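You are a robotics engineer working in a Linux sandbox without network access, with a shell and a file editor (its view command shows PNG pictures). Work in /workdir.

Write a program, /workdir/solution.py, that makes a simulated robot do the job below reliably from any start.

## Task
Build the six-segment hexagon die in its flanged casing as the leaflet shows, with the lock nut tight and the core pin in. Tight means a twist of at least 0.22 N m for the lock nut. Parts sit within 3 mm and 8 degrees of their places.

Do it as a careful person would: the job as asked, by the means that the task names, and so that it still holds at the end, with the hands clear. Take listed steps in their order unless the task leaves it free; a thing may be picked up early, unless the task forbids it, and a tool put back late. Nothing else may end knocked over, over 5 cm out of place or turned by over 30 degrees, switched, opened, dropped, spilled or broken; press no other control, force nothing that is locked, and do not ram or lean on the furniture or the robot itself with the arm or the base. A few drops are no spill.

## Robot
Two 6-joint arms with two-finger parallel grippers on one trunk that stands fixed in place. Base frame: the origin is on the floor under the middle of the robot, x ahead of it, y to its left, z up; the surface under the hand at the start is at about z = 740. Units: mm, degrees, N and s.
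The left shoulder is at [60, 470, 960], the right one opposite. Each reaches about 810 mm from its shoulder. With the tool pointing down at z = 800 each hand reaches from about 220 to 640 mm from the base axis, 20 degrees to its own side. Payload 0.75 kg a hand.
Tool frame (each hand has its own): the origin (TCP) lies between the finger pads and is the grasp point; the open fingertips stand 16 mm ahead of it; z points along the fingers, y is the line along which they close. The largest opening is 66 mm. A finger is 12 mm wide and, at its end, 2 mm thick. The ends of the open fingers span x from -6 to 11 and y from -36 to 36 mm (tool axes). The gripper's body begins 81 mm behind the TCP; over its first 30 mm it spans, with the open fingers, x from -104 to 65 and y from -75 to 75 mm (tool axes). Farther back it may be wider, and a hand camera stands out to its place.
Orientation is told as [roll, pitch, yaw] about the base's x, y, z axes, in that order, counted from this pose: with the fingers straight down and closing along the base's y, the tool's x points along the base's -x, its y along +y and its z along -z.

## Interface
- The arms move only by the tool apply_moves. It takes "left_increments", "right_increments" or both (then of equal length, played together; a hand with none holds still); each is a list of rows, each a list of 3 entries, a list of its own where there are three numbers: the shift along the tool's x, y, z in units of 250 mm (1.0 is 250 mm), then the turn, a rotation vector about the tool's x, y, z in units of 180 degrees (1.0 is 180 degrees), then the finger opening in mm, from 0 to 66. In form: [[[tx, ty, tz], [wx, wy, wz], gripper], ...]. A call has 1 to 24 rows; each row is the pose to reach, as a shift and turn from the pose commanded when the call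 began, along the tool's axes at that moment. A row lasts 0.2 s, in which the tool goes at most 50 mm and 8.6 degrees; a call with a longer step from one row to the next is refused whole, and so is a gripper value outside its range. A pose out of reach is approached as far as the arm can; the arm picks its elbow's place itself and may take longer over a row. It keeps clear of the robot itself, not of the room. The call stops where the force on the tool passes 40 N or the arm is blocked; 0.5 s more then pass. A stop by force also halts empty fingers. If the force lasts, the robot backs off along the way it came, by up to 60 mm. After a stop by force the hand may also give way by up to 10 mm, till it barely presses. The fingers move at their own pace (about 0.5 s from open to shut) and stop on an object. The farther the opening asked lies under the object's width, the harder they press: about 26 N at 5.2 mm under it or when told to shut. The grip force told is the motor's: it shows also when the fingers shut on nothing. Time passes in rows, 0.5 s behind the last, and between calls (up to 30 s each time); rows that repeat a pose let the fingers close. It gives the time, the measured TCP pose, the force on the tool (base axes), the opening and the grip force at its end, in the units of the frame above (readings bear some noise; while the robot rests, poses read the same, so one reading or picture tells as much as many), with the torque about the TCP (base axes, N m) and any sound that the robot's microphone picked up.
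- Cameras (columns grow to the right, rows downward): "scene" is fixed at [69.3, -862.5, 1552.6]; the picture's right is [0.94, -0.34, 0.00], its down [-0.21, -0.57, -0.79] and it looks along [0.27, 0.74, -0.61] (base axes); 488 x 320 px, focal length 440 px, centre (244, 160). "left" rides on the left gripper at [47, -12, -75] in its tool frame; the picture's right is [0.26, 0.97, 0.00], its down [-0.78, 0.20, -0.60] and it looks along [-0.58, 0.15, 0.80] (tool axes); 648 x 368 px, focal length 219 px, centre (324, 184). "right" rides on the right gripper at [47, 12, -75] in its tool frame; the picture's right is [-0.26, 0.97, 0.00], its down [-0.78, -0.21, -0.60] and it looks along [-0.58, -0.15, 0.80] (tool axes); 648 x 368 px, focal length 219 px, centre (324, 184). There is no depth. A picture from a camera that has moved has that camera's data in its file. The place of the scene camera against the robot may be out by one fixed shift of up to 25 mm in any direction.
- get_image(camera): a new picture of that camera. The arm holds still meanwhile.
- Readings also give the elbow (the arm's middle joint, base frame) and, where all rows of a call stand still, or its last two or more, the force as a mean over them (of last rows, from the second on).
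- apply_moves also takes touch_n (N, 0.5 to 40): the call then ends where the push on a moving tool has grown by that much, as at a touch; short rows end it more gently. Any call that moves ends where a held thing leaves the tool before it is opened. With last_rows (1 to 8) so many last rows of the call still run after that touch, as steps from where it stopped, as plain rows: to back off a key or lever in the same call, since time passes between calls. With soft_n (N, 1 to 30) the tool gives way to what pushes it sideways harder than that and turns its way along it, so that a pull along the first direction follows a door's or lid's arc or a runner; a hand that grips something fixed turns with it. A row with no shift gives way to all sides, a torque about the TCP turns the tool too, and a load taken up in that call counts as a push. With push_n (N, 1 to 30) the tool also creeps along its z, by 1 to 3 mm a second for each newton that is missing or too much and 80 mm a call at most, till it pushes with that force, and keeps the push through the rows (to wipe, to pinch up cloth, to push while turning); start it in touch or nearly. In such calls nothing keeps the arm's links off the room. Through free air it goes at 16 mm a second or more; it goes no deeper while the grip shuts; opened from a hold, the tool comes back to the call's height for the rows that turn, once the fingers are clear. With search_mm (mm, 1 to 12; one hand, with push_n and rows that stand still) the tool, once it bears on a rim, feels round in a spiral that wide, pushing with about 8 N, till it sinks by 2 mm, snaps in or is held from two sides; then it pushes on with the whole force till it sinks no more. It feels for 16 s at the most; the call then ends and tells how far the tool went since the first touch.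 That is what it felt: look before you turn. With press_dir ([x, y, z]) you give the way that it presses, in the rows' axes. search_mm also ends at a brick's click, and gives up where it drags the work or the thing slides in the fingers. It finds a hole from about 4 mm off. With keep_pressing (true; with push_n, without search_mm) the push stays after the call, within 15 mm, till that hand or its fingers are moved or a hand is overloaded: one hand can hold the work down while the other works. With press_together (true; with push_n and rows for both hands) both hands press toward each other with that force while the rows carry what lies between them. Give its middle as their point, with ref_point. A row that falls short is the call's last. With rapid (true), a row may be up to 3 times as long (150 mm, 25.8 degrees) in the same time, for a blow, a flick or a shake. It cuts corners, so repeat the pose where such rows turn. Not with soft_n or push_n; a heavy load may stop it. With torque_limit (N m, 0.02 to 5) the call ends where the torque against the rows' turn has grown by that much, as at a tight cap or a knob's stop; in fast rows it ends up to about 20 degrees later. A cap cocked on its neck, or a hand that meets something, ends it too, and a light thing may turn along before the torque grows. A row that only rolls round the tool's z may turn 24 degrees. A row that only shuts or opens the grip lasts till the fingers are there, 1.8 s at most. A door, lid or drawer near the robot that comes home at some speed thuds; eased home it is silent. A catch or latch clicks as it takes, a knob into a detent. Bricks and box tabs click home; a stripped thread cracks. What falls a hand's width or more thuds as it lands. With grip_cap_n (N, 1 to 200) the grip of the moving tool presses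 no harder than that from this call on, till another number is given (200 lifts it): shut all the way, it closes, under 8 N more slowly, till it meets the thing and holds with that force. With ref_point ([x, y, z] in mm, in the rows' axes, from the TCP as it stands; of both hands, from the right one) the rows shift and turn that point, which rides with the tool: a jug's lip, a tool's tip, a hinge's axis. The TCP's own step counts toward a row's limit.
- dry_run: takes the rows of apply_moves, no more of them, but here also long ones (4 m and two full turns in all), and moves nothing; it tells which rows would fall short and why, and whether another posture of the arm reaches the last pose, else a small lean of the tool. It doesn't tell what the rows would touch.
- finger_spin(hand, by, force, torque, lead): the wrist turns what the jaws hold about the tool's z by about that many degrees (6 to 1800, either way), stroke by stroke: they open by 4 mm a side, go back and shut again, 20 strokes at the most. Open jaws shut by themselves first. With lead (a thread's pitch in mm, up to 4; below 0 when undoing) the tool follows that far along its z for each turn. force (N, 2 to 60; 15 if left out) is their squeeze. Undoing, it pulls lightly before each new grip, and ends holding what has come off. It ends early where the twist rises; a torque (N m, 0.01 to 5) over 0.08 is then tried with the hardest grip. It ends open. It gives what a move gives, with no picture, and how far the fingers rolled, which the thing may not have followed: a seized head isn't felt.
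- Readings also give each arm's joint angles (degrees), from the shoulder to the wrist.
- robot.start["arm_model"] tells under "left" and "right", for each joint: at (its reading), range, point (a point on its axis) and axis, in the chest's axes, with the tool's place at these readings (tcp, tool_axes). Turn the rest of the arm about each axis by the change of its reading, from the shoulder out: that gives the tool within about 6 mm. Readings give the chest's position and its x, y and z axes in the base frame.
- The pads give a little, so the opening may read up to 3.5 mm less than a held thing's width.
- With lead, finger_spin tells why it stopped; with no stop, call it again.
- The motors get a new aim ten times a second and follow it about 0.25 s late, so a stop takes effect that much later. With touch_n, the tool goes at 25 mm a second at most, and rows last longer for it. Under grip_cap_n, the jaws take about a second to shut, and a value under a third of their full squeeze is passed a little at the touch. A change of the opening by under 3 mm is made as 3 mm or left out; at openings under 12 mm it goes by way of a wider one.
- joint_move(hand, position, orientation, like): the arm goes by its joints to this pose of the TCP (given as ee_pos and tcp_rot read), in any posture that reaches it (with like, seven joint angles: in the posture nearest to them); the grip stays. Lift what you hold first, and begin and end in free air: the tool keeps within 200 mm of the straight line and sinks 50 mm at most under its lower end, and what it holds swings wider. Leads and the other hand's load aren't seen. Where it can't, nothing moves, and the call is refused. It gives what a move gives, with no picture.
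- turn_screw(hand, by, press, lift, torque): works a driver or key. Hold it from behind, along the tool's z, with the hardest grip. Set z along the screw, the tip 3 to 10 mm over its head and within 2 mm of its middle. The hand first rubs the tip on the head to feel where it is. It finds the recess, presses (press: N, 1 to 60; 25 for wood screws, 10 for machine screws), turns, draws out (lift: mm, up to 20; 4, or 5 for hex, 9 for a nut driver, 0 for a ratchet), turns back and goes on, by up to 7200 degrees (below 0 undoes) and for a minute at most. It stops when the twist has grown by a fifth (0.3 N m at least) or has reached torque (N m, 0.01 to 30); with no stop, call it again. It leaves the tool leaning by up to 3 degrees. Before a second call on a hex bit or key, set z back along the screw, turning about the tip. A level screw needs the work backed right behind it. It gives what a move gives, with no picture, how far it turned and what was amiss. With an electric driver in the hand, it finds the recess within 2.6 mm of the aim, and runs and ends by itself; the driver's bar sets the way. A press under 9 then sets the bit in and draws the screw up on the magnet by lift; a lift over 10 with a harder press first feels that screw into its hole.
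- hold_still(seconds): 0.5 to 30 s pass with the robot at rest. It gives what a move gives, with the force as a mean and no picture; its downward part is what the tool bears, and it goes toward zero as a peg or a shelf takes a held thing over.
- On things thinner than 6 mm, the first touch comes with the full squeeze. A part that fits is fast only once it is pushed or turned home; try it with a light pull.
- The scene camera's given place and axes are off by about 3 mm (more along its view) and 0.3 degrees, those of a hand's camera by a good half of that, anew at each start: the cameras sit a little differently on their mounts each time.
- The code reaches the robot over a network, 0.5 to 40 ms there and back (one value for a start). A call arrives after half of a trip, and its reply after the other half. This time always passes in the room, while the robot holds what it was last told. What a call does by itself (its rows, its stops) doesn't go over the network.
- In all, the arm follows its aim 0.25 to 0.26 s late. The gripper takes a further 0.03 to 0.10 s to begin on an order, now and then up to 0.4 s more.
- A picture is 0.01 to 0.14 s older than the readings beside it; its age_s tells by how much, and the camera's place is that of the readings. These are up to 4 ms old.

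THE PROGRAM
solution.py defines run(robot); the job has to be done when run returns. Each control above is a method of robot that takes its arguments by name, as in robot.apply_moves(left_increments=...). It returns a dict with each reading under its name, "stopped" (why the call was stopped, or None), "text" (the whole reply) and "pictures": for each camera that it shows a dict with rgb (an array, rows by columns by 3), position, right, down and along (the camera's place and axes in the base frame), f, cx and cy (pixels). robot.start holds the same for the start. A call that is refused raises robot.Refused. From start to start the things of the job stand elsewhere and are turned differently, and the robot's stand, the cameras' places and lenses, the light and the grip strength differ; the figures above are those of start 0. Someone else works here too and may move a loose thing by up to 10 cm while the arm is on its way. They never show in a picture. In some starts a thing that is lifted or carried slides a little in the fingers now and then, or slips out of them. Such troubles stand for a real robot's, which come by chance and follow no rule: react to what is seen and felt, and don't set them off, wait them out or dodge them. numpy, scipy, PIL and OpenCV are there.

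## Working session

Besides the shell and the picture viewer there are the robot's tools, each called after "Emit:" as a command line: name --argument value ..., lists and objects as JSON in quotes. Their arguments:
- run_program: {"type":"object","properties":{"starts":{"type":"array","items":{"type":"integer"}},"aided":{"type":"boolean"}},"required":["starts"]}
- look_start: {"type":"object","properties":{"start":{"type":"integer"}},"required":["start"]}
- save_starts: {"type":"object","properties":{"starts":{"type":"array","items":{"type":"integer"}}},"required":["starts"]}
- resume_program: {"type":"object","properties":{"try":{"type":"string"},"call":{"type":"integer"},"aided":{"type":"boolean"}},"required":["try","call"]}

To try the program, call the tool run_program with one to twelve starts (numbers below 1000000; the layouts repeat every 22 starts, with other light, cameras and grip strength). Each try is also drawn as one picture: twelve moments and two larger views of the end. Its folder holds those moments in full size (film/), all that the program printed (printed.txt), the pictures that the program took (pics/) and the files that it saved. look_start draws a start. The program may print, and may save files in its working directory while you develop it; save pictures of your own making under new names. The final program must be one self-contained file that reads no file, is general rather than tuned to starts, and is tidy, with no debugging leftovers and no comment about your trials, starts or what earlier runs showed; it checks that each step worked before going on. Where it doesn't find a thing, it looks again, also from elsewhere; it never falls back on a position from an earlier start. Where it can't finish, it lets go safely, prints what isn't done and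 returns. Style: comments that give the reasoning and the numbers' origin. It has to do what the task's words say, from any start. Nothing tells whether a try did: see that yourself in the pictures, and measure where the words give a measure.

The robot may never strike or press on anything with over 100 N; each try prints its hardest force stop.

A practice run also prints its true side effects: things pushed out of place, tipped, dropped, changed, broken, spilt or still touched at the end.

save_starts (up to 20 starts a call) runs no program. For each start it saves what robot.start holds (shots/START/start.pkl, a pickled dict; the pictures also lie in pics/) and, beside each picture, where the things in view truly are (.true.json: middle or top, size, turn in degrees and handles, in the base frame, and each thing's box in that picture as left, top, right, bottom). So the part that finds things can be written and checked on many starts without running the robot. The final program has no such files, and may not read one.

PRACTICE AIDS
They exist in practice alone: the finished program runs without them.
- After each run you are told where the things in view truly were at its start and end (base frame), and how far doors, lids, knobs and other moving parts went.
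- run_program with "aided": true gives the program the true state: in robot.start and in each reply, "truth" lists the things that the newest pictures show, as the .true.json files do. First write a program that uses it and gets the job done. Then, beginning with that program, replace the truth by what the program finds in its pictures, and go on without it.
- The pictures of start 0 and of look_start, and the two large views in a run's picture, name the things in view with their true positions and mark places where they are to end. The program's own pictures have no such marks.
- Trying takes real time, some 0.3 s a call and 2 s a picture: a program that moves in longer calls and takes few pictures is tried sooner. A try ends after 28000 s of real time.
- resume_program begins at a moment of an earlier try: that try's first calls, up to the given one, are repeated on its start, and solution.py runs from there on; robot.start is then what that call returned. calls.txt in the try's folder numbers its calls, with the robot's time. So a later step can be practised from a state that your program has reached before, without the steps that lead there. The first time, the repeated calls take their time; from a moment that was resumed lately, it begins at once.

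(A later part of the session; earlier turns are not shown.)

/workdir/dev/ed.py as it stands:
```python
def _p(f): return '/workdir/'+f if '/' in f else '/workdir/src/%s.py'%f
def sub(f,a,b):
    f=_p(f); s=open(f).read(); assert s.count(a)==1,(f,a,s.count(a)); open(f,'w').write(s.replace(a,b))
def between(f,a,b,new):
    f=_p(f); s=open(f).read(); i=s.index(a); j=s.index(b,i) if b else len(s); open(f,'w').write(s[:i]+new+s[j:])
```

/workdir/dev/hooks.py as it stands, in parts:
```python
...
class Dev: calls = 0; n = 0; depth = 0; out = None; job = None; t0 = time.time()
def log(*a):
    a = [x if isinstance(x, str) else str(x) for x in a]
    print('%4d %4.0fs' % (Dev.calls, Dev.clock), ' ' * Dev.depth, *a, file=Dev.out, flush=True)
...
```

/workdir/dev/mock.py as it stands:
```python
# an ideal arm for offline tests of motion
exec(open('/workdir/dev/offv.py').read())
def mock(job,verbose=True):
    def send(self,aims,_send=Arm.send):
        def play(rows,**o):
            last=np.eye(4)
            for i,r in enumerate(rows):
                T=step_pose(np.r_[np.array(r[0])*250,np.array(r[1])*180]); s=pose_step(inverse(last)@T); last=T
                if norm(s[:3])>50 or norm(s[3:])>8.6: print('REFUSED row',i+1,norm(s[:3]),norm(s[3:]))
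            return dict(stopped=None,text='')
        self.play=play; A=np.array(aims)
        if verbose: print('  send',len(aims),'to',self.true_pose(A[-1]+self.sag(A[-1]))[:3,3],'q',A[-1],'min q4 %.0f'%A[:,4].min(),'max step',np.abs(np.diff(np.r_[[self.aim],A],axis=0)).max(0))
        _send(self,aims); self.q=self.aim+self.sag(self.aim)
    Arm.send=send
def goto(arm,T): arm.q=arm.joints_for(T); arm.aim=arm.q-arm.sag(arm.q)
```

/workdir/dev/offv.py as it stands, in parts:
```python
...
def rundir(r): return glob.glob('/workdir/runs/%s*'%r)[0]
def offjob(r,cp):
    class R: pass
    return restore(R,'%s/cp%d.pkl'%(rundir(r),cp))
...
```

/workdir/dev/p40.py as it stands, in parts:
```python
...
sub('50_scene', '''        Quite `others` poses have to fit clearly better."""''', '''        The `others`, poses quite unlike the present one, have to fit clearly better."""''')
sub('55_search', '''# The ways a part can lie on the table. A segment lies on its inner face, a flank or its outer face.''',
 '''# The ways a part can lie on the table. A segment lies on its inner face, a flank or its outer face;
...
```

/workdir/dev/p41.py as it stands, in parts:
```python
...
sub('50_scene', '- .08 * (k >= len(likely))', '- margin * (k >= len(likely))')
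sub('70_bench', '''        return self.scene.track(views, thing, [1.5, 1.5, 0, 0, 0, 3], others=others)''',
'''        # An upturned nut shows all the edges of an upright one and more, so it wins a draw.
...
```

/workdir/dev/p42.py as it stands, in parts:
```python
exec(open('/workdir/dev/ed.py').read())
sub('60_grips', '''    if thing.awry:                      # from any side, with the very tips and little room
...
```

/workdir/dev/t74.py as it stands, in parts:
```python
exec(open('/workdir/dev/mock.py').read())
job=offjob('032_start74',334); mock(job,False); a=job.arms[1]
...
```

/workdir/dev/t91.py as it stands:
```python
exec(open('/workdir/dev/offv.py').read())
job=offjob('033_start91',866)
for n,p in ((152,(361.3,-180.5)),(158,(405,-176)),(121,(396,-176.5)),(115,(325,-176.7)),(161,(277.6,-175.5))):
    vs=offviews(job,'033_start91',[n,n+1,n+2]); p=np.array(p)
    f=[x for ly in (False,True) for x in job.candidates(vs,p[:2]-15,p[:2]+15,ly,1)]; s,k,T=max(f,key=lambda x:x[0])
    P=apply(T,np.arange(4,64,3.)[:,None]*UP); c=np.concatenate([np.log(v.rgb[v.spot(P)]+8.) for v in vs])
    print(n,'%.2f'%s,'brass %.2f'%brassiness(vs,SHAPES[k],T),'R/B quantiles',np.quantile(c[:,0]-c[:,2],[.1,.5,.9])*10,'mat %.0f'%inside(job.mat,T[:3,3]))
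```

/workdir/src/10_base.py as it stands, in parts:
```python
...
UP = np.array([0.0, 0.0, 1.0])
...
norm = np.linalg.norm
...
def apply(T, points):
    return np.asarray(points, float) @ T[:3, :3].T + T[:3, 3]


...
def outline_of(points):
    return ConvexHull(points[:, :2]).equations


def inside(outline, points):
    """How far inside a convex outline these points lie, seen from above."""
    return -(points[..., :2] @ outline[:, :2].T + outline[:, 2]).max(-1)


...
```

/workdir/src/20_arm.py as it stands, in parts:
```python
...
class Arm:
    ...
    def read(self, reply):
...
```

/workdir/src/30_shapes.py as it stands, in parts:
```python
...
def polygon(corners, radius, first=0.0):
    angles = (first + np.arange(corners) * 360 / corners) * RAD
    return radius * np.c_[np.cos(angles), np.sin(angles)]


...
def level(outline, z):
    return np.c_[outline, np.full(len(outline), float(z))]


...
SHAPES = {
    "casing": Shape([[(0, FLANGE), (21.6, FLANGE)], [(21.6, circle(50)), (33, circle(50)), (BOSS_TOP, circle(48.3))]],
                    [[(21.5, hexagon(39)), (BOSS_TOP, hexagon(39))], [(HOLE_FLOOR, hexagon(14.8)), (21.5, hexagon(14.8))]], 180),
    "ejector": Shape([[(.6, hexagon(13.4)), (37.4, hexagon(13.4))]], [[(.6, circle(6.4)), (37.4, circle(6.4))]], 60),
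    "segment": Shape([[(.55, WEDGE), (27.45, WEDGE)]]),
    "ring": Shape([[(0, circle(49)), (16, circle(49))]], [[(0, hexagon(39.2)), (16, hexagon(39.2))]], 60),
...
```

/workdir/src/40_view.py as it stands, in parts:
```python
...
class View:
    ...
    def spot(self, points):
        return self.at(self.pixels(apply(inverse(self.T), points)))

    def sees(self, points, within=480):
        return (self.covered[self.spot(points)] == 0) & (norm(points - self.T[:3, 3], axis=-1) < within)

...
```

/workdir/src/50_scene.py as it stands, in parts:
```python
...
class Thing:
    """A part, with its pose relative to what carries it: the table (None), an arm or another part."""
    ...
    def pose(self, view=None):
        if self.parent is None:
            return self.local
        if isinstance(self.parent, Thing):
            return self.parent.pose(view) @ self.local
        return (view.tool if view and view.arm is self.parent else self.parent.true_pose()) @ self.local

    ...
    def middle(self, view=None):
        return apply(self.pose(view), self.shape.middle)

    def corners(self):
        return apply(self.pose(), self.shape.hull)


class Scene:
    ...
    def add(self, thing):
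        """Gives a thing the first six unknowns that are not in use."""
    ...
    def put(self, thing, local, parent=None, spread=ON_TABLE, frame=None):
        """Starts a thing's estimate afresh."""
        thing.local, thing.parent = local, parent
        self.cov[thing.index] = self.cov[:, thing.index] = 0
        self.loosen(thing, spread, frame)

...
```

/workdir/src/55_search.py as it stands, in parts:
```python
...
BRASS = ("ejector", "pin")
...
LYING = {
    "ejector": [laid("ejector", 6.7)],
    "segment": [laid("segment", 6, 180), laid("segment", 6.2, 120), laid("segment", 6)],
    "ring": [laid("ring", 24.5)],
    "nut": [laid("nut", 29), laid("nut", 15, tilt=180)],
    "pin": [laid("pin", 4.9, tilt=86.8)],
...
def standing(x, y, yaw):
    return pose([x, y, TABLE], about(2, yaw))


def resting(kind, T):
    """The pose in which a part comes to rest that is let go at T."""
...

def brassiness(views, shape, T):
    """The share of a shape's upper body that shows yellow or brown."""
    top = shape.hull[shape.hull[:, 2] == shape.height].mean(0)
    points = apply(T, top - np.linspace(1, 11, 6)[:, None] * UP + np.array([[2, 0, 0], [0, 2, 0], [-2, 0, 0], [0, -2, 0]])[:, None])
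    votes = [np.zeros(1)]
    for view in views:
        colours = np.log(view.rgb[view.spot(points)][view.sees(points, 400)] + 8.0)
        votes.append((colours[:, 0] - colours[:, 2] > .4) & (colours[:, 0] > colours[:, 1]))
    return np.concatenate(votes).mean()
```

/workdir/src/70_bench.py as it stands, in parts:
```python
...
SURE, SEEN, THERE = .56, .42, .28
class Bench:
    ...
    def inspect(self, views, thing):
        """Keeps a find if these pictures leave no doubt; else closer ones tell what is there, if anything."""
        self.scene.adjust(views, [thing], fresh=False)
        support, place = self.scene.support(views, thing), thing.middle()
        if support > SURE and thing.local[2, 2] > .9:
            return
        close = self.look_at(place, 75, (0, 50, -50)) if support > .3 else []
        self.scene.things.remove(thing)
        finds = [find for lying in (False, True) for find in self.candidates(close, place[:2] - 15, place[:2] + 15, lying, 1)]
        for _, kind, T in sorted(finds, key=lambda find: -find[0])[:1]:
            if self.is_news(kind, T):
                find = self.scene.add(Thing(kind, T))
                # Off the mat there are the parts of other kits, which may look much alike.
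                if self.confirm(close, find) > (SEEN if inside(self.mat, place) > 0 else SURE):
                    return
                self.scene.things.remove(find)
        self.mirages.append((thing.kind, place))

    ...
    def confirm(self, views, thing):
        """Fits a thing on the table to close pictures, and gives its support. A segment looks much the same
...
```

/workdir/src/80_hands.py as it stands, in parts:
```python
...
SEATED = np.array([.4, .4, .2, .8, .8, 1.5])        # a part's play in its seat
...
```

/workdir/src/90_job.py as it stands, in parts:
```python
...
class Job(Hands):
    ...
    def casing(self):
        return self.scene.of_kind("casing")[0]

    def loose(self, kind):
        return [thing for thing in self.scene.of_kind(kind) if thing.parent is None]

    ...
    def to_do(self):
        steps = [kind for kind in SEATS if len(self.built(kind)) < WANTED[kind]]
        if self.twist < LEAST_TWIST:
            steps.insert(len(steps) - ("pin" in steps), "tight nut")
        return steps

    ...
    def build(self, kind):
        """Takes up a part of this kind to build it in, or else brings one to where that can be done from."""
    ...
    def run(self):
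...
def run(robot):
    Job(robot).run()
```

```bash
cd /workdir && python3 - <<'E'
exec(open('dev/ed.py').read())
between('55_search','def brassiness','','''def brassiness(views, shape, T, depth=11, yellow=.4):
    """The share of a shape's body, to this depth below its top, where the logarithm of red over blue
    passes `yellow`. It is about 1 on brass in the light, 0.3 on the wooden bench and 0 on steel."""
    top = shape.hull[shape.hull[:, 2] == shape.height].mean(0)
    points = apply(T, top - np.arange(1, depth + 1, 2)[:, None] * UP + level(polygon(4, 2), 0)[:, None])
    votes = [np.zeros(1)]
    for view in views:
        colours = np.log(view.rgb[view.spot(points)][view.sees(points, 400)] + 8.0)
        votes.append((colours[:, 0] - colours[:, 2] > yellow) & (colours[:, 0] > colours[:, 1]))
    return np.concatenate(votes).mean()
''')
between('70_bench','                # Off the mat there are','                    return\n','''                # The mat's border and the other kits beyond it may look much like a part, except in colour.
                plain = inside(self.mat, place) > 5 or kind in BRASS and brassiness(close, find.shape, T, find.shape.height, .65) > .55
                if self.confirm(close, find) > (SEEN if plain else SURE):
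''')
sub('dev/t91.py',"%brassiness(vs,SHAPES[k],T),","%brassiness(vs,SHAPES[k],T,66,.65),")
E
export OMP_NUM_THREADS=1; python3 dev/t91.py | cut -c1-60
cat > dev/mc.py <<'E'
# Monte Carlo: mc.py kind run... ; a part dropped near where it stood; can it be got to the casing?
exec(open('/workdir/dev/mock.py').read())
import io,copy as cp_
Dev.out=io.StringIO(); kind=sys.argv[1]; rng=np.random.default_rng(1); tot=[0,0]; fails=[]
def play(job):
    def pick(arm,t,g):
        job._g=(arm,t,g)
    job.pick=pick
    job.set_down=lambda arm,place:job.scene.put(job._g[1],resting(job._g[1].kind,place))
    job.slide=lambda arm,t,g,place:job.scene.put(t,place)
    job.slide_die=lambda s:job.scene.put(job.casing,pose(s*[1,1,0])@job.casing.local)
    def build_in(arm,t): job.scene.put(t,t.seat,job.casing,SEATED)
    job.build_in=build_in
    for i in range(7):
        try: job.build(kind)
        except Trouble: return None
        if not job.loose(kind): return i
for r in sys.argv[2:]:
    cps=sorted(int(f.split('cp')[-1][:-4]) for f in glob.glob(rundir(r)+'/cp*.pkl'))
    if kind=='pin': c=next((c for c in cps if offjob(r,c).to_do()==['pin']),None)
    else: c=next(c for c in cps if offjob(r,c).to_do()[0]=='segment')
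    if c is None: continue
    res=[]
    while len(res)<10:
        job=offjob(r,c); ts=job.loose(kind); t=ts[len(res)%len(ts)]; p=t.middle()[:2]+rng.normal(size=2)*(45 if kind=='pin' else 20)
        job.scene.things=[x for x in job.scene.things if x.kind!=kind or x.parent is not None]
        T=standing(*p,rng.uniform(0,360))@LYING[kind][rng.integers(len(LYING[kind]))]; f=Thing(kind,T)
        if any(inside(outline_of(x.corners()),apply(T,f.shape.points)).max()>0 for x in job.scene.things if x.parent is None): continue
        job.scene.add(f); n=play(job); res.append('-' if n is None else str(n)); tot[n is None]+=1
        if n is None:
            b=[x for x in job.scene.things if x.parent is None and x is not f]; d=min(-inside(outline_of(x.corners()),apply(f.local,f.shape.points)).max() for x in b)
            fails.append('(%d,%d r%d g%d)'%(*f.middle()[:2],min(norm((f.middle()-a.shoulder)[:2]) for a in job.arms),d))
    print(r[-2:],''.join(res),end='; ',flush=True)
print(tot,' '.join(fails))
E
(python3 dev/mc.py pin 033_start8{3,4,5,6,7,8,9} 033_start9{0,1,2} > /tmp/a.txt 2>&1 &  python3 dev/mc.py segment 033_start8{3,4,5,6,7,8,9} 033_start9{0,1,2} > /tmp/b.txt 2>&1; wait); tail -3 /tmp/a.txt /tmp/b.txt | cut -c1-900
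```

```text
152 0.39 brass 0.86 R/B quantiles [  8.2  10.3  13.6] mat -4
158 0.38 brass 0.09 R/B quantiles [ 1.8  2.9  3.8] mat -28
121 0.37 brass 0.09 R/B quantiles [ 1.7  3.0  4.6] mat -28
115 0.42 brass 0.18 R/B quantiles [  1.8   3.0  10.9] mat -2
161 0.36 brass 0.03 R/B quantiles [ 0.7  2.4  3.9] mat -29tail: option used in invalid context -- 3
```

```bash
cd /workdir; cat /tmp/a.txt | cut -c1-900 | head -40; echo ----; cat /tmp/b.txt | cut -c1-900 | head -40; wc -l src/*.py
```

```text
83 221220220-; 84 0000001011; 85 1001010111; 86 1111010011; 87 -111101111; 88 111--1-111; 89 0000010010; 90 --0--111-1; 91 1200--22-2; 92 -1-1011-11; [84, 16] (404,-40 r550 g2) (602,-146 r631 g7) (632,-135 r663 g44) (629,-133 r661 g40) (665,-141 r688 g79) (550,-109 r608 g19) (673,-72 r731 g1) (617,-152 r641 g2) (739,-6 r822 g60) (698,-84 r746 g21) (656,-29 r741 g40) (623,-21 r719 g29) (622,-42 r706 g13) (636,-168 r650 g10) (639,-175 r650 g0) (702,-164 r711 g24)
----
83 4453223322; 84 3332233232; 85 2422322343; 86 1212433223; 87 3222313132; 88 4234332422; 89 2323222631; 90 2221223123; 91 1131213231; 92 3131232342; [100, 0] 
   117 src/10_base.py
   235 src/20_arm.py
   127 src/30_shapes.py
   170 src/40_view.py
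   280 src/50_scene.py
   176 src/55_search.py
    99 src/60_grips.py
   278 src/70_bench.py
   210 src/80_hands.py
   538 src/90_job.py
  2230 total
```

```bash
cd /workdir; cat dev/mc.py; cat dev/build.sh; cat src/10_base.py src/20_arm.py
```

```text
# Monte Carlo: mc.py kind run... ; a part dropped near where it stood; can it be got to the casing?
exec(open('/workdir/dev/mock.py').read())
import io,copy as cp_
Dev.out=io.StringIO(); kind=sys.argv[1]; rng=np.random.default_rng(1); tot=[0,0]; fails=[]
def play(job):
    def pick(arm,t,g):
        job._g=(arm,t,g)
    job.pick=pick
    job.set_down=lambda arm,place:job.scene.put(job._g[1],resting(job._g[1].kind,place))
    job.slide=lambda arm,t,g,place:job.scene.put(t,place)
    job.slide_die=lambda s:job.scene.put(job.casing,pose(s*[1,1,0])@job.casing.local)
    def build_in(arm,t): job.scene.put(t,t.seat,job.casing,SEATED)
    job.build_in=build_in
    for i in range(7):
        try: job.build(kind)
        except Trouble: return None
        if not job.loose(kind): return i
for r in sys.argv[2:]:
    cps=sorted(int(f.split('cp')[-1][:-4]) for f in glob.glob(rundir(r)+'/cp*.pkl'))
    if kind=='pin': c=next((c for c in cps if offjob(r,c).to_do()==['pin']),None)
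    else: c=next(c for c in cps if offjob(r,c).to_do()[0]=='segment')
    if c is None: continue
    res=[]
    while len(res)<10:
        job=offjob(r,c); ts=job.loose(kind); t=ts[len(res)%len(ts)]; p=t.middle()[:2]+rng.normal(size=2)*(45 if kind=='pin' else 20)
        job.scene.things=[x for x in job.scene.things if x.kind!=kind or x.parent is not None]
        T=standing(*p,rng.uniform(0,360))@LYING[kind][rng.integers(len(LYING[kind]))]; f=Thing(kind,T)
        if any(inside(outline_of(x.corners()),apply(T,f.shape.points)).max()>0 for x in job.scene.things if x.parent is None): continue
        job.scene.add(f); n=play(job); res.append('-' if n is None else str(n)); tot[n is None]+=1
        if n is None:
            b=[x for x in job.scene.things if x.parent is None and x is not f]; d=min(-inside(outline_of(x.corners()),apply(f.local,f.shape.points)).max() for x in b)
            fails.append('(%d,%d r%d g%d)'%(*f.middle()[:2],min(norm((f.middle()-a.shoulder)[:2]) for a in job.arms),d))
    print(r[-2:],''.join(res),end='; ',flush=True)
print(tot,' '.join(fails))
#!/bin/bash
# build.sh [checkpoint] [extra file]
cd /workdir; cat src/*.py dev/hooks.py > solution.py
[ -n "$1" ] && [ "$1" != - ] && echo "RESUME='$1'" >> solution.py
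[ -n "$2" ] && cat $2 >> solution.py
python3 -m py_compile solution.py
"""Builds the six-segment hexagon die: casing, ejector, segments, clamp ring, lock nut, core pin.

Units are mm and degrees; poses are 4 x 4 matrices, in the base frame unless said otherwise.
"""
import copy
import functools

import cv2
import numpy as np
from scipy.ndimage import maximum_filter, minimum_filter
from scipy.optimize import least_squares
from scipy.spatial import ConvexHull
from scipy.spatial.transform import Rotation

TABLE = 740.0                       # height of the bench, from the robot's description
UP = np.array([0.0, 0.0, 1.0])
DOWN = np.diag([-1.0, 1.0, -1.0])   # the tool's axes at roll = pitch = yaw = 0
RAD = np.pi / 180
norm = np.linalg.norm


class Trouble(Exception):
    """A step did not work; the caller may try it again."""


# ---------------------------------------------------------------------------- geometry

def rot(vector):
    return Rotation.from_rotvec(np.asarray(vector, float) * RAD).as_matrix()


def rotvec(R):
    return Rotation.from_matrix(R).as_rotvec() / RAD


def about(axis, angle):
    """Turn about the x, y or z axis (0, 1, 2), for one angle or many."""
    c, s = np.cos(angle * RAD), np.sin(angle * RAD)
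    i, j = (axis + 1) % 3, (axis + 2) % 3
    R = np.zeros(np.shape(angle) + (3, 3))
    R[..., axis, axis], R[..., i, i], R[..., i, j], R[..., j, i], R[..., j, j] = 1, c, -s, s, c
    return R


def pose(p=(0, 0, 0), R=None):
    T = np.eye(4)
    T[:3, 3] = p
    if R is not None:
        T[:3, :3] = R
    return T


def inverse(T):
    return pose(-T[:3, :3].T @ T[:3, 3], T[:3, :3].T)


def apply(T, points):
    return np.asarray(points, float) @ T[:3, :3].T + T[:3, 3]


def step_pose(x):
    """The pose of a shift x[:3] and a rotation vector x[3:]."""
    return pose(x[:3], rot(x[3:]))


def pose_step(T):
    return np.r_[T[:3, 3], rotvec(T[:3, :3])]


def raised(T, height):
    return pose(height * UP) @ T


def spun(T, point, yaw):
    """T, turned about the upright through a point."""
    return pose(point, about(2, yaw)) @ pose(-point) @ T


def wrap(angle, period=360.0):
    return (angle + period / 2) % period - period / 2


def heading(vector):
    return np.arctan2(vector[..., 1], vector[..., 0]) / RAD


def off_line(points, a, b):
    """The level distance of points from the line between a and b; any of the three may be many."""
    p, line = (points - a)[..., :2], (b - a)[..., :2]
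    share = np.clip((p * line).sum(-1) / ((line * line).sum(-1) + 1e-9), 0, 1)
    return norm(p - share[..., None] * line, axis=-1)


def grid(low, high, step):
    """Shifts over a level rectangle."""
    x, y = np.meshgrid(np.arange(low[0], high[0] + 1e-6, step), np.arange(low[1], high[1] + 1e-6, step), indexing="ij")
    return np.stack([x, y, 0 * x], -1)


def outline_of(points):
    return ConvexHull(points[:, :2]).equations


def inside(outline, points):
    """How far inside a convex outline these points lie, seen from above."""
    return -(points[..., :2] @ outline[:, :2].T + outline[:, 2]).max(-1)


def lies(T):
    return bool(abs(T[2, 2]) < .7)


def tool_axes(yaw, lean=0.0):
    """Fingers down and turned by yaw; lean swings them about their closing line, ahead if positive."""
    return about(2, yaw) @ about(1, -lean) @ DOWN


# ---------------------------------------------------------------------------- the arms

LINK_TO_TOOL = np.array([[0.0, 0, 1], [0, 1, 0], [-1, 0, 0]])
UPPER_ARM_KINK = 11.31              # the elbow stands 60 mm ahead of the 300 mm upper arm
# How far the true arm may differ from its readings (one standard deviation): six joint offsets,
# the shoulder's shift and tilt, two link lengths, the droop of three joints per metre of lever,
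# and the hand's shift and turn.
ARM_SPREAD = np.array([2, 2, 2, 4, 3, 2, 6, 6, 6, .4, .4, 2, 2, 1.5, 1.5, 1, 2, 2, 2, .3, .3, .3])
# Joint friction as a dead band, measured by rocking the joints: its half width, how far gravity
# shifts its middle per metre of lever, and the scatter of a joint's resting place.
SLACK = np.array([.3, .85, .25, .12, .12, .3])
SAG = np.array([0, 2.3, 2.2, 0, 0, 0])
SCATTER = np.array([.1, .15, .25, .12, .22, .12])


class Arm:
    """One arm: its kinematics, what has been learned about their errors, and its moves.

    Joint friction acts as a dead band: a joint comes to rest `slack` short of its aim, around
    a `sag` that gravity sets. Every aim is corrected for both, and each free move refines them.
    """

    def __init__(self, robot, name):
        self.robot, self.name = robot, name
        self.side = 1 if name == "left" else -1
        model = robot.start["arm_model"][name]
        points = np.array(model["point"])
        self.shoulder = points[1] + robot.start["chest position"]
        self.links = (norm(points[3] - points[1]), norm(points[5] - points[3]),
                      norm(model["tcp"] - points[5]))
        self.limits = np.array(model["range"])[[0, 1, 3, 4, 5, 6]]
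        self.errors, self.wobble = np.zeros(len(ARM_SPREAD)), np.zeros(6)
        self.slack, self.extra_sag = SLACK.copy(), np.zeros(6)
        self.doubt = np.array([np.diag([.1 + s / 7, k / 3]) ** 2 for s, k in zip(SAG, SLACK)])     # of those two
        self.grip, self.held = 66.0, None
        self.q = np.array(model["at"])[[0, 1, 3, 4, 5, 6]] * [-self.side, 1, 1, -self.side, 1, -self.side]
        self.read(robot.start)
        self.aim = self.q.copy()
        camera = robot.start["pictures"][name]
        self.mount = inverse(self.forward(self.q)) @ camera_pose(camera)

    # -- kinematics; the left arm's mirrored joints are counted like the right arm's

    def forward(self, q, stretch=(0, 0)):
        upper, fore, hand = self.links
        a, b = (q[1] + UPPER_ARM_KINK) * RAD, (q[1] + q[2]) * RAD
        upper, fore = upper + stretch[0], fore + stretch[1]
        waist = about(2, q[0])
        wrist = waist @ [upper * np.sin(a) + fore * np.sin(b), 0, upper * np.cos(a) + fore * np.cos(b)]
        R = waist @ about(1, q[1] + q[2] - 90) @ about(0, q[3]) @ about(1, q[4]) @ about(0, q[5])
        return pose(self.shoulder + wrist + hand * R[:, 0], R @ LINK_TO_TOOL)

    def solve(self, T, stretch=(0, 0)):
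        """Joint angles for a pose or many, elbow up; beyond reach the arm just points there."""
        upper, fore, hand = self.links + np.r_[stretch, 0]
        w = T[..., :3, 3] - hand * T[..., :3, 2] - self.shoulder
        bend = np.arccos(np.clip(((w * w).sum(-1) - upper ** 2 - fore ** 2) / (2 * upper * fore), -1, 1))
        a = np.arctan2(norm(w[..., :2], axis=-1), w[..., 2]) - np.arctan2(fore * np.sin(bend), upper + fore * np.cos(bend))
        R = about(1, 90 - (a + bend) / RAD) @ about(2, -heading(w)) @ T[..., :3, :3] @ LINK_TO_TOOL.T
        wrist = (np.arctan2(R[..., 1, 0], -R[..., 2, 0]), np.arccos(np.clip(R[..., 0, 0], -1, 1)),
                 np.arctan2(R[..., 0, 1], R[..., 0, 2]))
        return np.stack([heading(w) * RAD, a, bend, *wrist], -1) / RAD + [0, -UPPER_ARM_KINK, UPPER_ARM_KINK, 0, 0, 0]

    def levers(self, q):
        """How far the tool stands out from the joints that bear it, in metres."""
        upper, fore, hand = np.sin(np.array([q[..., 1] + UPPER_ARM_KINK, q[..., 1] + q[..., 2], q[..., [1, 2, 4]].sum(-1)]) * RAD)
        a, b, c = upper * self.links[0], fore * self.links[1], hand * self.links[2]
        return np.stack([0 * a, a + b + c, b + c, 0 * a, c, 0 * a], -1) / 1000

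    def sag(self, q):
        return SAG * self.levers(q) + self.extra_sag

    def flaws(self, errors=None, wobble=None):
        """The errors, as the shoulder's step, joint offsets, droops, longer links and the hand's step."""
        e = self.errors if errors is None else errors
        tilt = about(0, e[9]) @ about(1, e[10])
        hand = e[16:22] + (self.wobble if wobble is None else wobble)
        return (pose(self.shoulder + e[6:9] - tilt @ self.shoulder, tilt), e[:6], np.array([0, e[13], e[14], 0, e[15], 0]),
                e[11:13], pose(hand[:3], about(0, hand[3]) @ about(1, hand[4]) @ about(2, hand[5])))

    def true_pose(self, q=None, errors=None, wobble=None):
        """Where the tool truly is at these joint readings."""
        q = self.q if q is None else q
        shoulder, offsets, droops, longer, hand = self.flaws(errors, wobble)
        return shoulder @ self.forward(q + offsets + droops * self.levers(q), longer) @ hand

    def readings(self, T):
        """The joint readings at which the tool truly is at T, and the strain: the distance from the
        shoulder to the wrist, which is infinite where the joints can't go."""
        shoulder, offsets, droops, longer, hand = self.flaws()
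        q = bent = self.solve(inverse(shoulder) @ T @ inverse(hand), longer)
        for _ in range(3):
            q = bent - offsets - droops * self.levers(q)
        bend = np.maximum(np.minimum(q, bent)[..., 2] - UPPER_ARM_KINK, 0) * RAD
        strain = np.hypot(self.links[0] + self.links[1] * np.cos(bend), self.links[1] * np.sin(bend))
        inside = (q > self.limits[:, 0] + 5) & (q < self.limits[:, 1] - [5, 2, 5, 5, 5, 5])
        return q, np.where(inside.all(-1) & (q[..., 4] > 12), strain, np.inf)

    def joints_for(self, T, spare=2.0):
        """Those readings, or None if T can't be reached with so much to spare."""
        q, strain = self.readings(T)
        return q if strain < self.links[0] + self.links[1] - spare else None

    # -- moves

    def read(self, reply):
        self.reply = reply
        R = Rotation.from_euler("xyz", reply[self.name + "_tcp_rot"], degrees=True).as_matrix() @ DOWN
        q = self.solve(pose(reply[self.name + "_ee_pos"], R))
        self.q = self.q + wrap(q - self.q)
        self.q[5] = -self.side * reply[self.name + "_joint angles"][6] + wrap(
            q[5] + self.side * reply[self.name + "_joint angles"][6])
        self.opening = reply[self.name + "_opening"]

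    def resync(self):
        """Give the arm a known aim again, where it stands; needed after a call that changed the aim."""
        self.aim = self.q - self.sag(self.q)
        T = self.forward(self.aim)
        angles = Rotation.from_matrix(T[:3, :3] @ DOWN).as_euler("xyz", degrees=True)
        try:
            self.read(self.robot.joint_move(hand=self.name, position=T[:3, 3].tolist(), orientation=angles.tolist()))
        except self.robot.Refused:
            pass                    # The aim is then off by the dead band at most, which `sag` takes up.

    def play(self, rows, **options):
        try:
            self.read(self.robot.apply_moves(**{self.name + "_increments": rows}, **options))
        except self.robot.Refused as refusal:
            self.resync()
            raise Trouble("the %s arm's move was refused (%s)" % (self.name, refusal))
        return self.reply

    def send(self, aims):
        """Play these joint aims, one to a row; a step too long for a row is split."""
        poses, last = [], self.aim
        for aim in aims:
            step = pose_step(inverse(self.forward(last)) @ self.forward(aim))
            n = int(max(norm(step[:3]) / 46, norm(step[3:]) / 8.2)) + 1
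            poses += [self.forward(last + (aim - last) * (k + 1) / n) for k in range(n)]
            last = aim
        origin = self.forward(self.aim)
        for i in range(0, len(poses), 20):      # 20 rows turn by less than half a circle
            steps = [pose_step(inverse(origin) @ T) for T in poses[i:i + 20]]
            rows = [[(s[:3] / 250).tolist(), (s[3:] / 180).tolist(), float(self.grip)] for s in steps]
            reply = self.play(rows)
            origin = poses[i + len(rows) - 1]
            if reply["stopped"] or "short by" in reply["text"]:
                self.resync()
                raise Trouble("the %s arm's move ended early (%s)" % (self.name, reply["stopped"] or "fell short"))
        self.aim = last

    def follow(self, path, free=True):
        """Lead the joints through these readings, each aim set beyond its dead band.

        The last aim lies in the middle of the band, so that the joints don't creep on. `free`
        says that the tool touches nothing, so that what is missing at the end is the joints' own doing.
        """
        start, last, way, aims = self.q, self.q, np.zeros(6), []
        for q in path:
            moving = np.abs(q - last) > .02
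            way = np.where(moving, np.sign(q - last), way)
            last = np.where(moving, q, last)
            aims.append(last - self.sag(last) + way * self.slack)
        self.send(aims + [aims[-1], last - self.sag(last)])
        self.doubt[:, 0, 0] += (.02 + .03 * SAG) ** 2 * (.3 + norm((last - start)[:5]) / 5)
        # A joint that has not stirred tells nothing, unless it should have gone well beyond its scatter.
        for j in np.flatnonzero(free & (way != 0) & ((np.abs(self.q - start) > .1) | (np.abs(self.q - last) > 1.2 * SCATTER))):
            h = np.array([1, -way[j]])      # a Kalman filter for the joint's sag and slack
            gain = self.doubt[j] @ h / (h @ self.doubt[j] @ h + SCATTER[j] ** 2)
            self.doubt[j] -= np.outer(gain, h @ self.doubt[j])
            self.extra_sag[j] += gain[0] * (self.q - last)[j]
            self.slack[j] = np.clip(self.slack[j] + gain[1] * (self.q - last)[j], .03, 2)

    def line(self, start, goal, speed=200.0):
        """Joint readings, one to a row, for a straight move that eases out so that the joints don't coast."""
        A, B = self.forward(start), self.forward(goal)
        swing = np.arccos(np.clip(A[:3, 2] @ B[:3, 2], -1, 1)) / RAD
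        roll = abs((goal - start) @ [-1, 0, 0, 0, 0, 1])
        rows = max(norm(B[:3, 3] - A[:3, 3]) / (.2 * speed), np.hypot(swing, roll) / 7.5, abs(goal[3] - start[3]) / 10)
        n = 3
        while True:
            pace = np.minimum(np.minimum(.5 * np.arange(1, n + 1), 12 / speed * np.arange(n, 0, -1) ** 2), 1)
            if pace.sum() >= rows:
                break
            n += 1
        shares = (np.cumsum(pace) / pace.sum())[:, None]
        points, fingers = ((1 - shares) * A[:3, k] + shares * B[:3, k] for k in (3, 2))
        path, by_joints = [], (1 - shares) * start + shares * goal
        for p, z, q in zip(points, fingers / norm(fingers, axis=1)[:, None], by_joints):
            # The roll is led as a joint, so it never takes the way through its end stop.
            y = np.cross(z, [1, 0, 0]) if abs(z[0]) < .8 else np.cross(z, [0, 1, 0])
            y /= norm(y)
            path.append(np.r_[self.solve(pose(p, np.c_[np.cross(y, z), y, z]))[:5], q[5]])
        if np.abs(np.diff([q[3] for q in [start] + path])).max() < 22:
            return path
        # On that way the wrist would come straight and flip over, so all its joints are led as such.
        return [np.r_[least_squares(lambda x: self.forward(np.r_[x, q[3:]])[:3, 3] - p, q[:3]).x, q[3:]]
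                for p, q in zip(points, by_joints)]

    def move(self, T, speed=200.0, free=True):
        """Go straight to the true pose T."""
        goal = self.joints_for(T)
        if goal is None:
            raise Trouble("out of the %s arm's reach" % self.name)
        self.follow(self.line(self.q, goal, speed), free)

    def miss(self, T):
        """The shift and turn that lead from the tool's true pose to T."""
        now = self.true_pose()
        return np.r_[T[:3, 3] - now[:3, 3], rotvec(T[:3, :3] @ now[:3, :3].T)]

    def settle(self, T, within=1.0, tries=3, free=True):
        """Creep closer to T. Every move scatters by about a millimetre, so it may take a few."""
        for k in range(tries):
            miss, enough = self.miss(T), within * (1 + k / 5)
            if norm(miss[:2]) < enough and abs(miss[2]) < 1.3 * enough and norm(miss[3:]) < .6 + enough / 2:
                return
            self.move(T, 30, free)

    def fingers(self, opening):
        self.grip = opening
        self.send([self.aim] * 4)

    def roll(self, by, rate, **options):
        """Turns the wrist by `rate` degrees a row; still rows before that let a push build up.
        Gives the torque against tightening at the end, or None after a stop. The aim is lost."""
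        angles = np.sign(by) * np.clip((np.arange(round(abs(by) / rate) + 5) - 2) * rate, 0, abs(by))
        rows = [[[0, 0, 0], [0, 0, float(angle) / 180], float(self.grip)] for angle in angles]
        reply = self.play(rows, **options)
        return None if reply["stopped"] else reply[self.name + "_torque"][2]


def camera_pose(picture):
    axes = np.c_[picture["right"], picture["down"], picture["along"]]
    return pose(picture["position"], Rotation.from_matrix(axes).as_matrix())
```

```bash
cd /workdir; cat src/30_shapes.py src/40_view.py
```

```text
# ---------------------------------------------------------------------------- shapes

def polygon(corners, radius, first=0.0):
    angles = (first + np.arange(corners) * 360 / corners) * RAD
    return radius * np.c_[np.cos(angles), np.sin(angles)]


def circle(diameter):
    return polygon(48, diameter / 2)


def hexagon(across_flats):
    return polygon(6, across_flats / np.sqrt(3), 30)


def oblong(x, y):
    return np.array([[-x, -y], [x, -y], [x, y], [-x, y]]) / 2


def level(outline, z):
    return np.c_[outline, np.full(len(outline), float(z))]


class Shape:
    """A part as a camera sees it: points along its edges, and convex cells that may hide them.

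    `solids` and `hollows` are stacks of (height, outline); the origin is the middle of the foot.
    The shape looks the same after a turn by `period`. Seen from above, a hollow is black below the height `dark`.
    """

    def __init__(self, solids, hollows=(), period=360, dark=0):
        self.period, self.dark, self.cells, self.views, edges = period, dark, [], {}, []
        for stack, sign in [(s, 1) for s in solids] + [(h, -1) for h in hollows]:
            rims = [level(outline, z) for z, outline in stack]
            for rim in rims:
                edges += [(a, b, 0 * a, 0 * a, sign) for a, b in zip(rim, np.roll(rim, -1, 0))]
            for low, high in zip(rims, rims[1:]):
                faces = np.cross(np.roll(low, -1, 0) - low, high - low)
                faces /= norm(faces, axis=1)[:, None]
                self.cells.append((np.r_[faces, [-UP, UP]], np.r_[(faces * low).sum(1), -low[0, 2], high[0, 2]], sign))
                for a, b, m, n in zip(low, high, faces, np.roll(faces, 1, 0)):
                    smooth = m @ n > .97        # such an edge shows only as part of the outline
                    edges.append((a, b, m * smooth, n * smooth, sign))
        rows, dim = [], []
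        for a, b, m, n, sign in edges:
            count = int(round(norm(b - a) / 1.3)) or int(a[2] == b[2])
            rows += [(a + (b - a) * (k + .5) / count, (b - a) / count, m, n) for k in range(count)]
            dim += [sign < 0 and a[2] < dark] * count
        self.dim = np.array(dim)
        self.points, self.tangents, self.faces, self.next_faces = np.array(rows).transpose(1, 0, 2)
        self.hull = np.concatenate([level(outline, z) for stack in solids for z, outline in stack])
        self.height = self.hull[:, 2].max()
        self.middle = (self.hull.min(0) + self.hull.max(0)) / 2
        self.radius = norm(self.hull - self.middle, axis=1).max()
        spots = grid(self.hull.min(0) + 2, self.hull.max(0), 4).reshape(-1, 3)
        tops = spots + np.outer(self.relief(spots), UP)
        self.skin = np.r_[self.points[::4], tops[tops[:, 2] > 0]]       # where a finger could land

    def relief(self, spots):
        """The height of the material over these points of the foot's plane."""
        heights = np.arange(.25, self.height, .5)
        filled = 0
        for faces, offsets, sign in self.cells:
            within = (spots[..., :2] @ faces[:-2, :2].T <= offsets[:-2] - faces[:-2, 2] * offsets[-1]).all(-1)
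            filled = filled + sign * within[..., None] * ((heights > -offsets[-2]) & (heights < offsets[-1]))
        return ((filled > 0) * (heights + .25)).max(-1)

    def hides(self, points, eye):
        """Whether the lines from these points to the eye pass through the material."""
        rays, inside = eye - points, 0
        for faces, offsets, sign in self.cells:
            rate = rays @ faces.T
            reach = (offsets - points @ faces.T) / np.where(np.abs(rate) < 1e-9, 1e-9, rate)
            leave = np.where(rate > -1e-9, reach, 1).min(1, initial=1)
            enter = np.where(rate > -1e-9, 0, reach).max(1, initial=0)
            inside = inside + sign * np.maximum(leave - enter, 0)
        return inside * norm(rays, axis=1) > .4

    def edges(self, eye):
        """The edge points and their tangents that are in sight of the eye."""
        rays = eye - self.points
        outline = (rays * self.faces).sum(1) * (rays * self.next_faces).sum(1) <= 0
        i = np.flatnonzero(outline & ~(self.dim & (eye[2] > self.dark)))
        i = i[~self.hides(self.points[i], eye)]
        return self.points[i], self.tangents[i]

    def sketch(self, eye):
        """About 60 of those points, remembered for each direction of view."""
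        way = (eye - self.middle) / norm(eye - self.middle)
        key = tuple(np.rint(way * 8))
        if key not in self.views:
            points, tangents = self.edges(self.middle + 250 * np.array(key) / norm(key))
            weight = np.cumsum(norm(np.cross(tangents, way), axis=1))
            i = np.unique(np.searchsorted(weight, (np.arange(60) + .5) / 60 * weight[-1]))
            self.views[key] = points[i], tangents[i]
        return self.views[key]


# The parts' sizes were measured in the hand cameras' pictures. A small chamfer shows as one edge.
SEGMENT_SEAT = 12.9                 # from the die's axis to the middle of a seated segment
HOLE_FLOOR, POCKET_FLOOR, BOSS_TOP = 8.0, 22.0, 34.0
WEDGE = np.array([[-5.95, -3.7], [5.95, -10.6], [5.95, 10.6], [-5.95, 3.7]])     # the die's axis lies along -x
FLANGE = np.r_[polygon(72, 46, 2.5)[np.abs(polygon(72, 46, 2.5)[:, 1]) < 28], oblong(71.2, 58.3)]
FLANGE = FLANGE[np.argsort(np.arctan2(FLANGE[:, 1], FLANGE[:, 0]))]
SHAPES = {
    "casing": Shape([[(0, FLANGE), (21.6, FLANGE)], [(21.6, circle(50)), (33, circle(50)), (BOSS_TOP, circle(48.3))]],
                    [[(21.5, hexagon(39)), (BOSS_TOP, hexagon(39))], [(HOLE_FLOOR, hexagon(14.8)), (21.5, hexagon(14.8))]], 180),
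    "ejector": Shape([[(.6, hexagon(13.4)), (37.4, hexagon(13.4))]], [[(.6, circle(6.4)), (37.4, circle(6.4))]], 60),
    "segment": Shape([[(.55, WEDGE), (27.45, WEDGE)]]),
    "ring": Shape([[(0, circle(49)), (16, circle(49))]], [[(0, hexagon(39.2)), (16, hexagon(39.2))]], 60),
    "nut": Shape([[(0, circle(58)), (30, circle(58))]],
                 [[(0, circle(51)), (24, circle(51))], [(24, circle(25)), (30, circle(25))]], 0, 25),
    "pin": Shape([[(0, circle(6)), (53, circle(6))], [(53, circle(12)), (66, circle(12))]], period=0),
    "block": Shape([[(0, oblong(98, 56)), (26, oblong(98, 56))]], period=180),
}

# A finger in the tool frame, its pad at y = 0 and its back towards +y: a wedge, and a bulge at its root.
FINGER = np.array([[-.9, -.2, 16.1], [8.4, -.2, 16.1], [-.9, 2.6, 16.1], [8.4, 2.6, 16.1],
                   [-27.8, 7.0, -60], [24.2, 7.0, -60], [24.2, 34.4, -60], [-27.8, 34.4, -60]])
FEELER = FINGER + [0, 0, 2] * (FINGER[:, 2:] > 0)       # the tips touch 2 mm ahead of what the camera shows of them
FINGER_ROOT = np.array([[x, y, z] for x in (-26, 23) for y, z in ((8, -45), (8, -75), (50, -75), (46, -48), (36, -38), (26, -38))], float)


def on_finger(points, side, opening):
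    return (points + [0, opening / 2, 0]) * [1, side, 1]


# ---------------------------------------------------------------------------- pictures

class View:
    """A hand camera's picture, and the arm's readings at that time."""

    def __init__(self, arm, picture):
        self.arm, self.q, self.opening = arm, arm.q.copy(), arm.opening
        self.wobble = np.zeros(6)       # the hand's pose beyond what the arm's errors explain
        self.f, self.centre = picture["f"], np.array([picture["cx"], picture["cy"]]) - .5
        self.take(picture["rgb"])
        self.update()
        self.cover()

    def take(self, rgb):
        self.rgb, self.size = rgb, np.array(rgb.shape[1::-1])
        # The root evens out the grain, and lets edges on dark parts count.
        self.tone = cv2.GaussianBlur(16 * np.sqrt(rgb.astype(np.float32) + 6), (0, 0), .6)

    def cover(self):
        """Marks the pixels that the fingers take up, and the picture's rim."""
        self.covered, self.marks = np.zeros(self.rgb.shape[:2], np.uint8), None
        for side in (1, -1):
            for hull in (FINGER, FINGER_ROOT):
                pixels = self.pixels(apply(inverse(self.arm.mount), on_finger(hull, side, self.opening)))
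                cv2.fillConvexPoly(self.covered, cv2.convexHull(np.rint(pixels).astype(np.int32)), 1)
        self.covered = cv2.dilate(self.covered, np.ones((5, 5), np.uint8))
        self.covered[[0, 1, 2, -3, -2, -1]] = self.covered[:, [0, 1, 2, -3, -2, -1]] = 1

    def update(self):
        self.tool = self.arm.true_pose(self.q, wobble=self.wobble)
        self.T = self.tool @ self.arm.mount

    def pixels(self, points):
        """Projects points given in the camera's frame."""
        return points[..., :2] / np.maximum(points[..., 2:], 1) * self.f + self.centre

    def at(self, pixels):
        """Index of these pixels in the picture; those outside fall on its rim, which is covered."""
        i = np.rint(np.clip(pixels, 0, self.size - 1)).astype(int)
        return i[..., 1], i[..., 0]

    def spot(self, points):
        return self.at(self.pixels(apply(inverse(self.T), points)))

    def sees(self, points, within=480):
        return (self.covered[self.spot(points)] == 0) & (norm(points - self.T[:3, 3], axis=-1) < within)

    def project_edges(self, points, tangents):
        """Pixels, normals and lengths in the picture of edge points given in the camera's frame."""
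        pixels = self.pixels(points)
        along = self.pixels(points + tangents / 2) - self.pixels(points - tangents / 2)
        length = norm(along, axis=-1) + 1e-9
        return pixels, along[..., ::-1] * [1, -1] / length[..., None], length

    def crossings(self, pixels, normals, reach):
        """Along each normal, the offsets of the picture's edges and their weights (0 to 1)."""
        offsets = np.arange(-reach - 1, reach + 1.01, .5)
        profile = 0
        for shift, share in ((-1.3, .3), (0, .4), (1.3, .3)):
            line = (pixels + shift * normals[:, ::-1] * [-1, 1])[:, None] + normals[:, None] * offsets[:, None]
            profile = profile + share * cv2.remap(self.tone, line.astype(np.float32), None, cv2.INTER_CUBIC,
                                                  borderMode=cv2.BORDER_REPLICATE)
        slope = norm(profile[:, 2:] - profile[:, :-2], axis=2)
        a, b, c = slope[:, :-2], slope[:, 1:-1], slope[:, 2:]
        peak = (b > a) & (b >= c)
        return (offsets[2:-2] + .25 * peak * (a - c) / np.minimum(a - 2 * b + c, -1e-6),
                peak * b * b / (b * b + 12 ** 2))       # grain alone gives slopes of about 4

    def edge_marks(self):
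        """For eight directions, how much more of an edge runs that way at each pixel than the other ways."""
        if self.marks is None:
            soft = cv2.GaussianBlur(self.tone, (0, 0), .7)
            dx, dy = cv2.Sobel(soft, -1, 1, 0) / 8, cv2.Sobel(soft, -1, 0, 1) / 8
            xx, xy, yy = (dx * dx).sum(2), (dx * dy).sum(2), (dy * dy).sum(2)
            turns = np.arange(8, dtype=np.float32)[:, None, None] * np.pi / 4
            across = np.maximum((xx - yy) * np.cos(turns) + 2 * xy * np.sin(turns), 0)
            marks = across / (xx + yy + 8 ** 2)
            self.marks = ((marks - .5 * marks.mean(0)) * (self.covered == 0)).astype(np.float16)
            self.near_edges = cv2.blur(marks.max(0) * (self.covered == 0), (17, 17)) > .1
        return self.marks

    def blank(self, pixels, normals):
        """Takes edges that are accounted for out of the marks."""
        marks, ways = self.edge_marks(), np.rint(heading(normals) / 22.5).astype(int)
        for offset in grid((-1, -1), (1, 1), 1).reshape(-1, 3)[:, :2]:
            for turn in (-1, 0, 1):
                marks[((ways + turn) % 8, *self.at(pixels + offset))] = 0

    def tally(self, points, tangents, shifts):
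        """For edge points moved by each shift: the sum of the marks they meet, and how many are in sight."""
        T = inverse(self.T)
        points, moves = apply(T, points), (shifts @ T[:3, :3].T).astype(np.float32)[:, None]
        normals = self.project_edges(points + moves.mean(0), tangents @ T[:3, :3].T)[1]
        ways = np.rint(heading(normals) / 22.5).astype(int) % 8
        rows, columns = self.at(self.pixels(points.astype(np.float32) + moves))
        return np.array([self.edge_marks()[ways, rows, columns].sum(1, dtype=np.float32),
                         (self.covered[rows, columns] == 0).sum(1)])

    def busy(self):
        """The pixels that have edges within a part's width."""
        self.edge_marks()
        return self.near_edges

    def hues(self):
        """Green over red and green over blue, as logarithms, and the logarithm of the brightness."""
        logs = np.log(cv2.GaussianBlur(self.rgb.astype(np.float32), (0, 0), 1) + 8)
        return logs[..., 1] - logs[..., 0], logs[..., 1] - logs[..., 2], logs.mean(2)

    def mat(self):
        """The pixels of the green mat: large smooth patches of its hue, which lies 0.15 from grey."""
        red, blue, light = self.hues()
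        slope = np.hypot(cv2.Sobel(light, -1, 1, 0), cv2.Sobel(light, -1, 0, 1)) / 8
        like = (np.hypot(red - self.arm.green[0], blue - self.arm.green[1]) < .06) & (slope < .035) & (light > 4)
        like &= self.covered == 0
        _, labels, stats, _ = cv2.connectedComponentsWithStats(like.astype(np.uint8), connectivity=4)
        return (stats[:, cv2.CC_STAT_AREA] > 1000)[labels] & like

    def islands(self):
        """Rays (in the camera's frame) to whatever stands free on the mat, and its solid angles."""
        things = cv2.erode((~self.mat() | (self.covered > 0)).astype(np.uint8), np.ones((3, 3), np.uint8))
        count, labels, stats, middles = cv2.connectedComponentsWithStats(things)
        keep = np.setdiff1d(np.flatnonzero(stats[:, cv2.CC_STAT_AREA] > 30), np.r_[0, labels[self.covered > 0]])
        rays = np.c_[(middles[keep] - self.centre) / self.f, np.ones(len(keep))]
        length = norm(rays, axis=1)
        return rays / length[:, None], stats[keep, cv2.CC_STAT_AREA] / self.f ** 2 / length ** 3


def ground(T, rays, height=TABLE):
    """Where a camera's rays meet a level plane."""
    rays = rays @ T[:3, :3].T
    return T[:3, 3] + rays * ((height - T[2, 3]) / np.minimum(rays[..., 2:], -.05))


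def fit_green(arm, views):
    """Each camera has its own colour cast. The mat's hue is the usual one in the middle of the bench."""
    spots = grid((280, -80), (540, 240), 4).reshape(-1, 3) + TABLE * UP
    hues = np.concatenate([np.dstack(view.hues()[:2])[view.spot(spots[view.sees(spots)])] for view in views])
    arm.green = np.median(hues, axis=0)


def fit_mount(arm, views):
    """Finds how the camera sits on the hand, from the outline of the open fingers.

    In the median of the views the fingers stay sharp and the room behind them is wiped out.
    """
    view = copy.copy(views[0])
    view.take(np.median([v.rgb for v in views], axis=0))
    points, tangents = [], []
    for side in (1, -1):
        corners = on_finger(FINGER, side, view.opening)
        for a, b, shares in ((3, 6, (.04, .5)), (0, 4, (.04, .5)), (0, 1, (.2, .8))):
            tangents += [(corners[b] - corners[a]) / norm(corners[b] - corners[a])] * 14
            points += [corners[a] + (corners[b] - corners[a]) * f for f in np.linspace(*shares, 14)]

    def outline(x):
        T = inverse(arm.mount @ step_pose(x * [1.3, 1.3, 1.3, .1, .1, .1]))
        return view.project_edges(apply(T, points), tangents @ T[:3, :3].T)[:2]

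    x = np.zeros(6)
    for reach in (12, 7, 4, 2):
        pixels, normals = outline(x)
        offsets, strengths = view.crossings(pixels, normals, reach)
        goal = pixels + normals * offsets[np.arange(len(pixels)), strengths.argmax(1), None]
        x = least_squares(lambda x: np.r_[np.arcsinh(((outline(x)[0] - goal) * normals).sum(1) / .3) / 2, x], x).x
    arm.mount = arm.mount @ step_pose(x * [1.3, 1.3, 1.3, .1, .1, .1])
    for view in views:
        view.update()
        view.cover()
```

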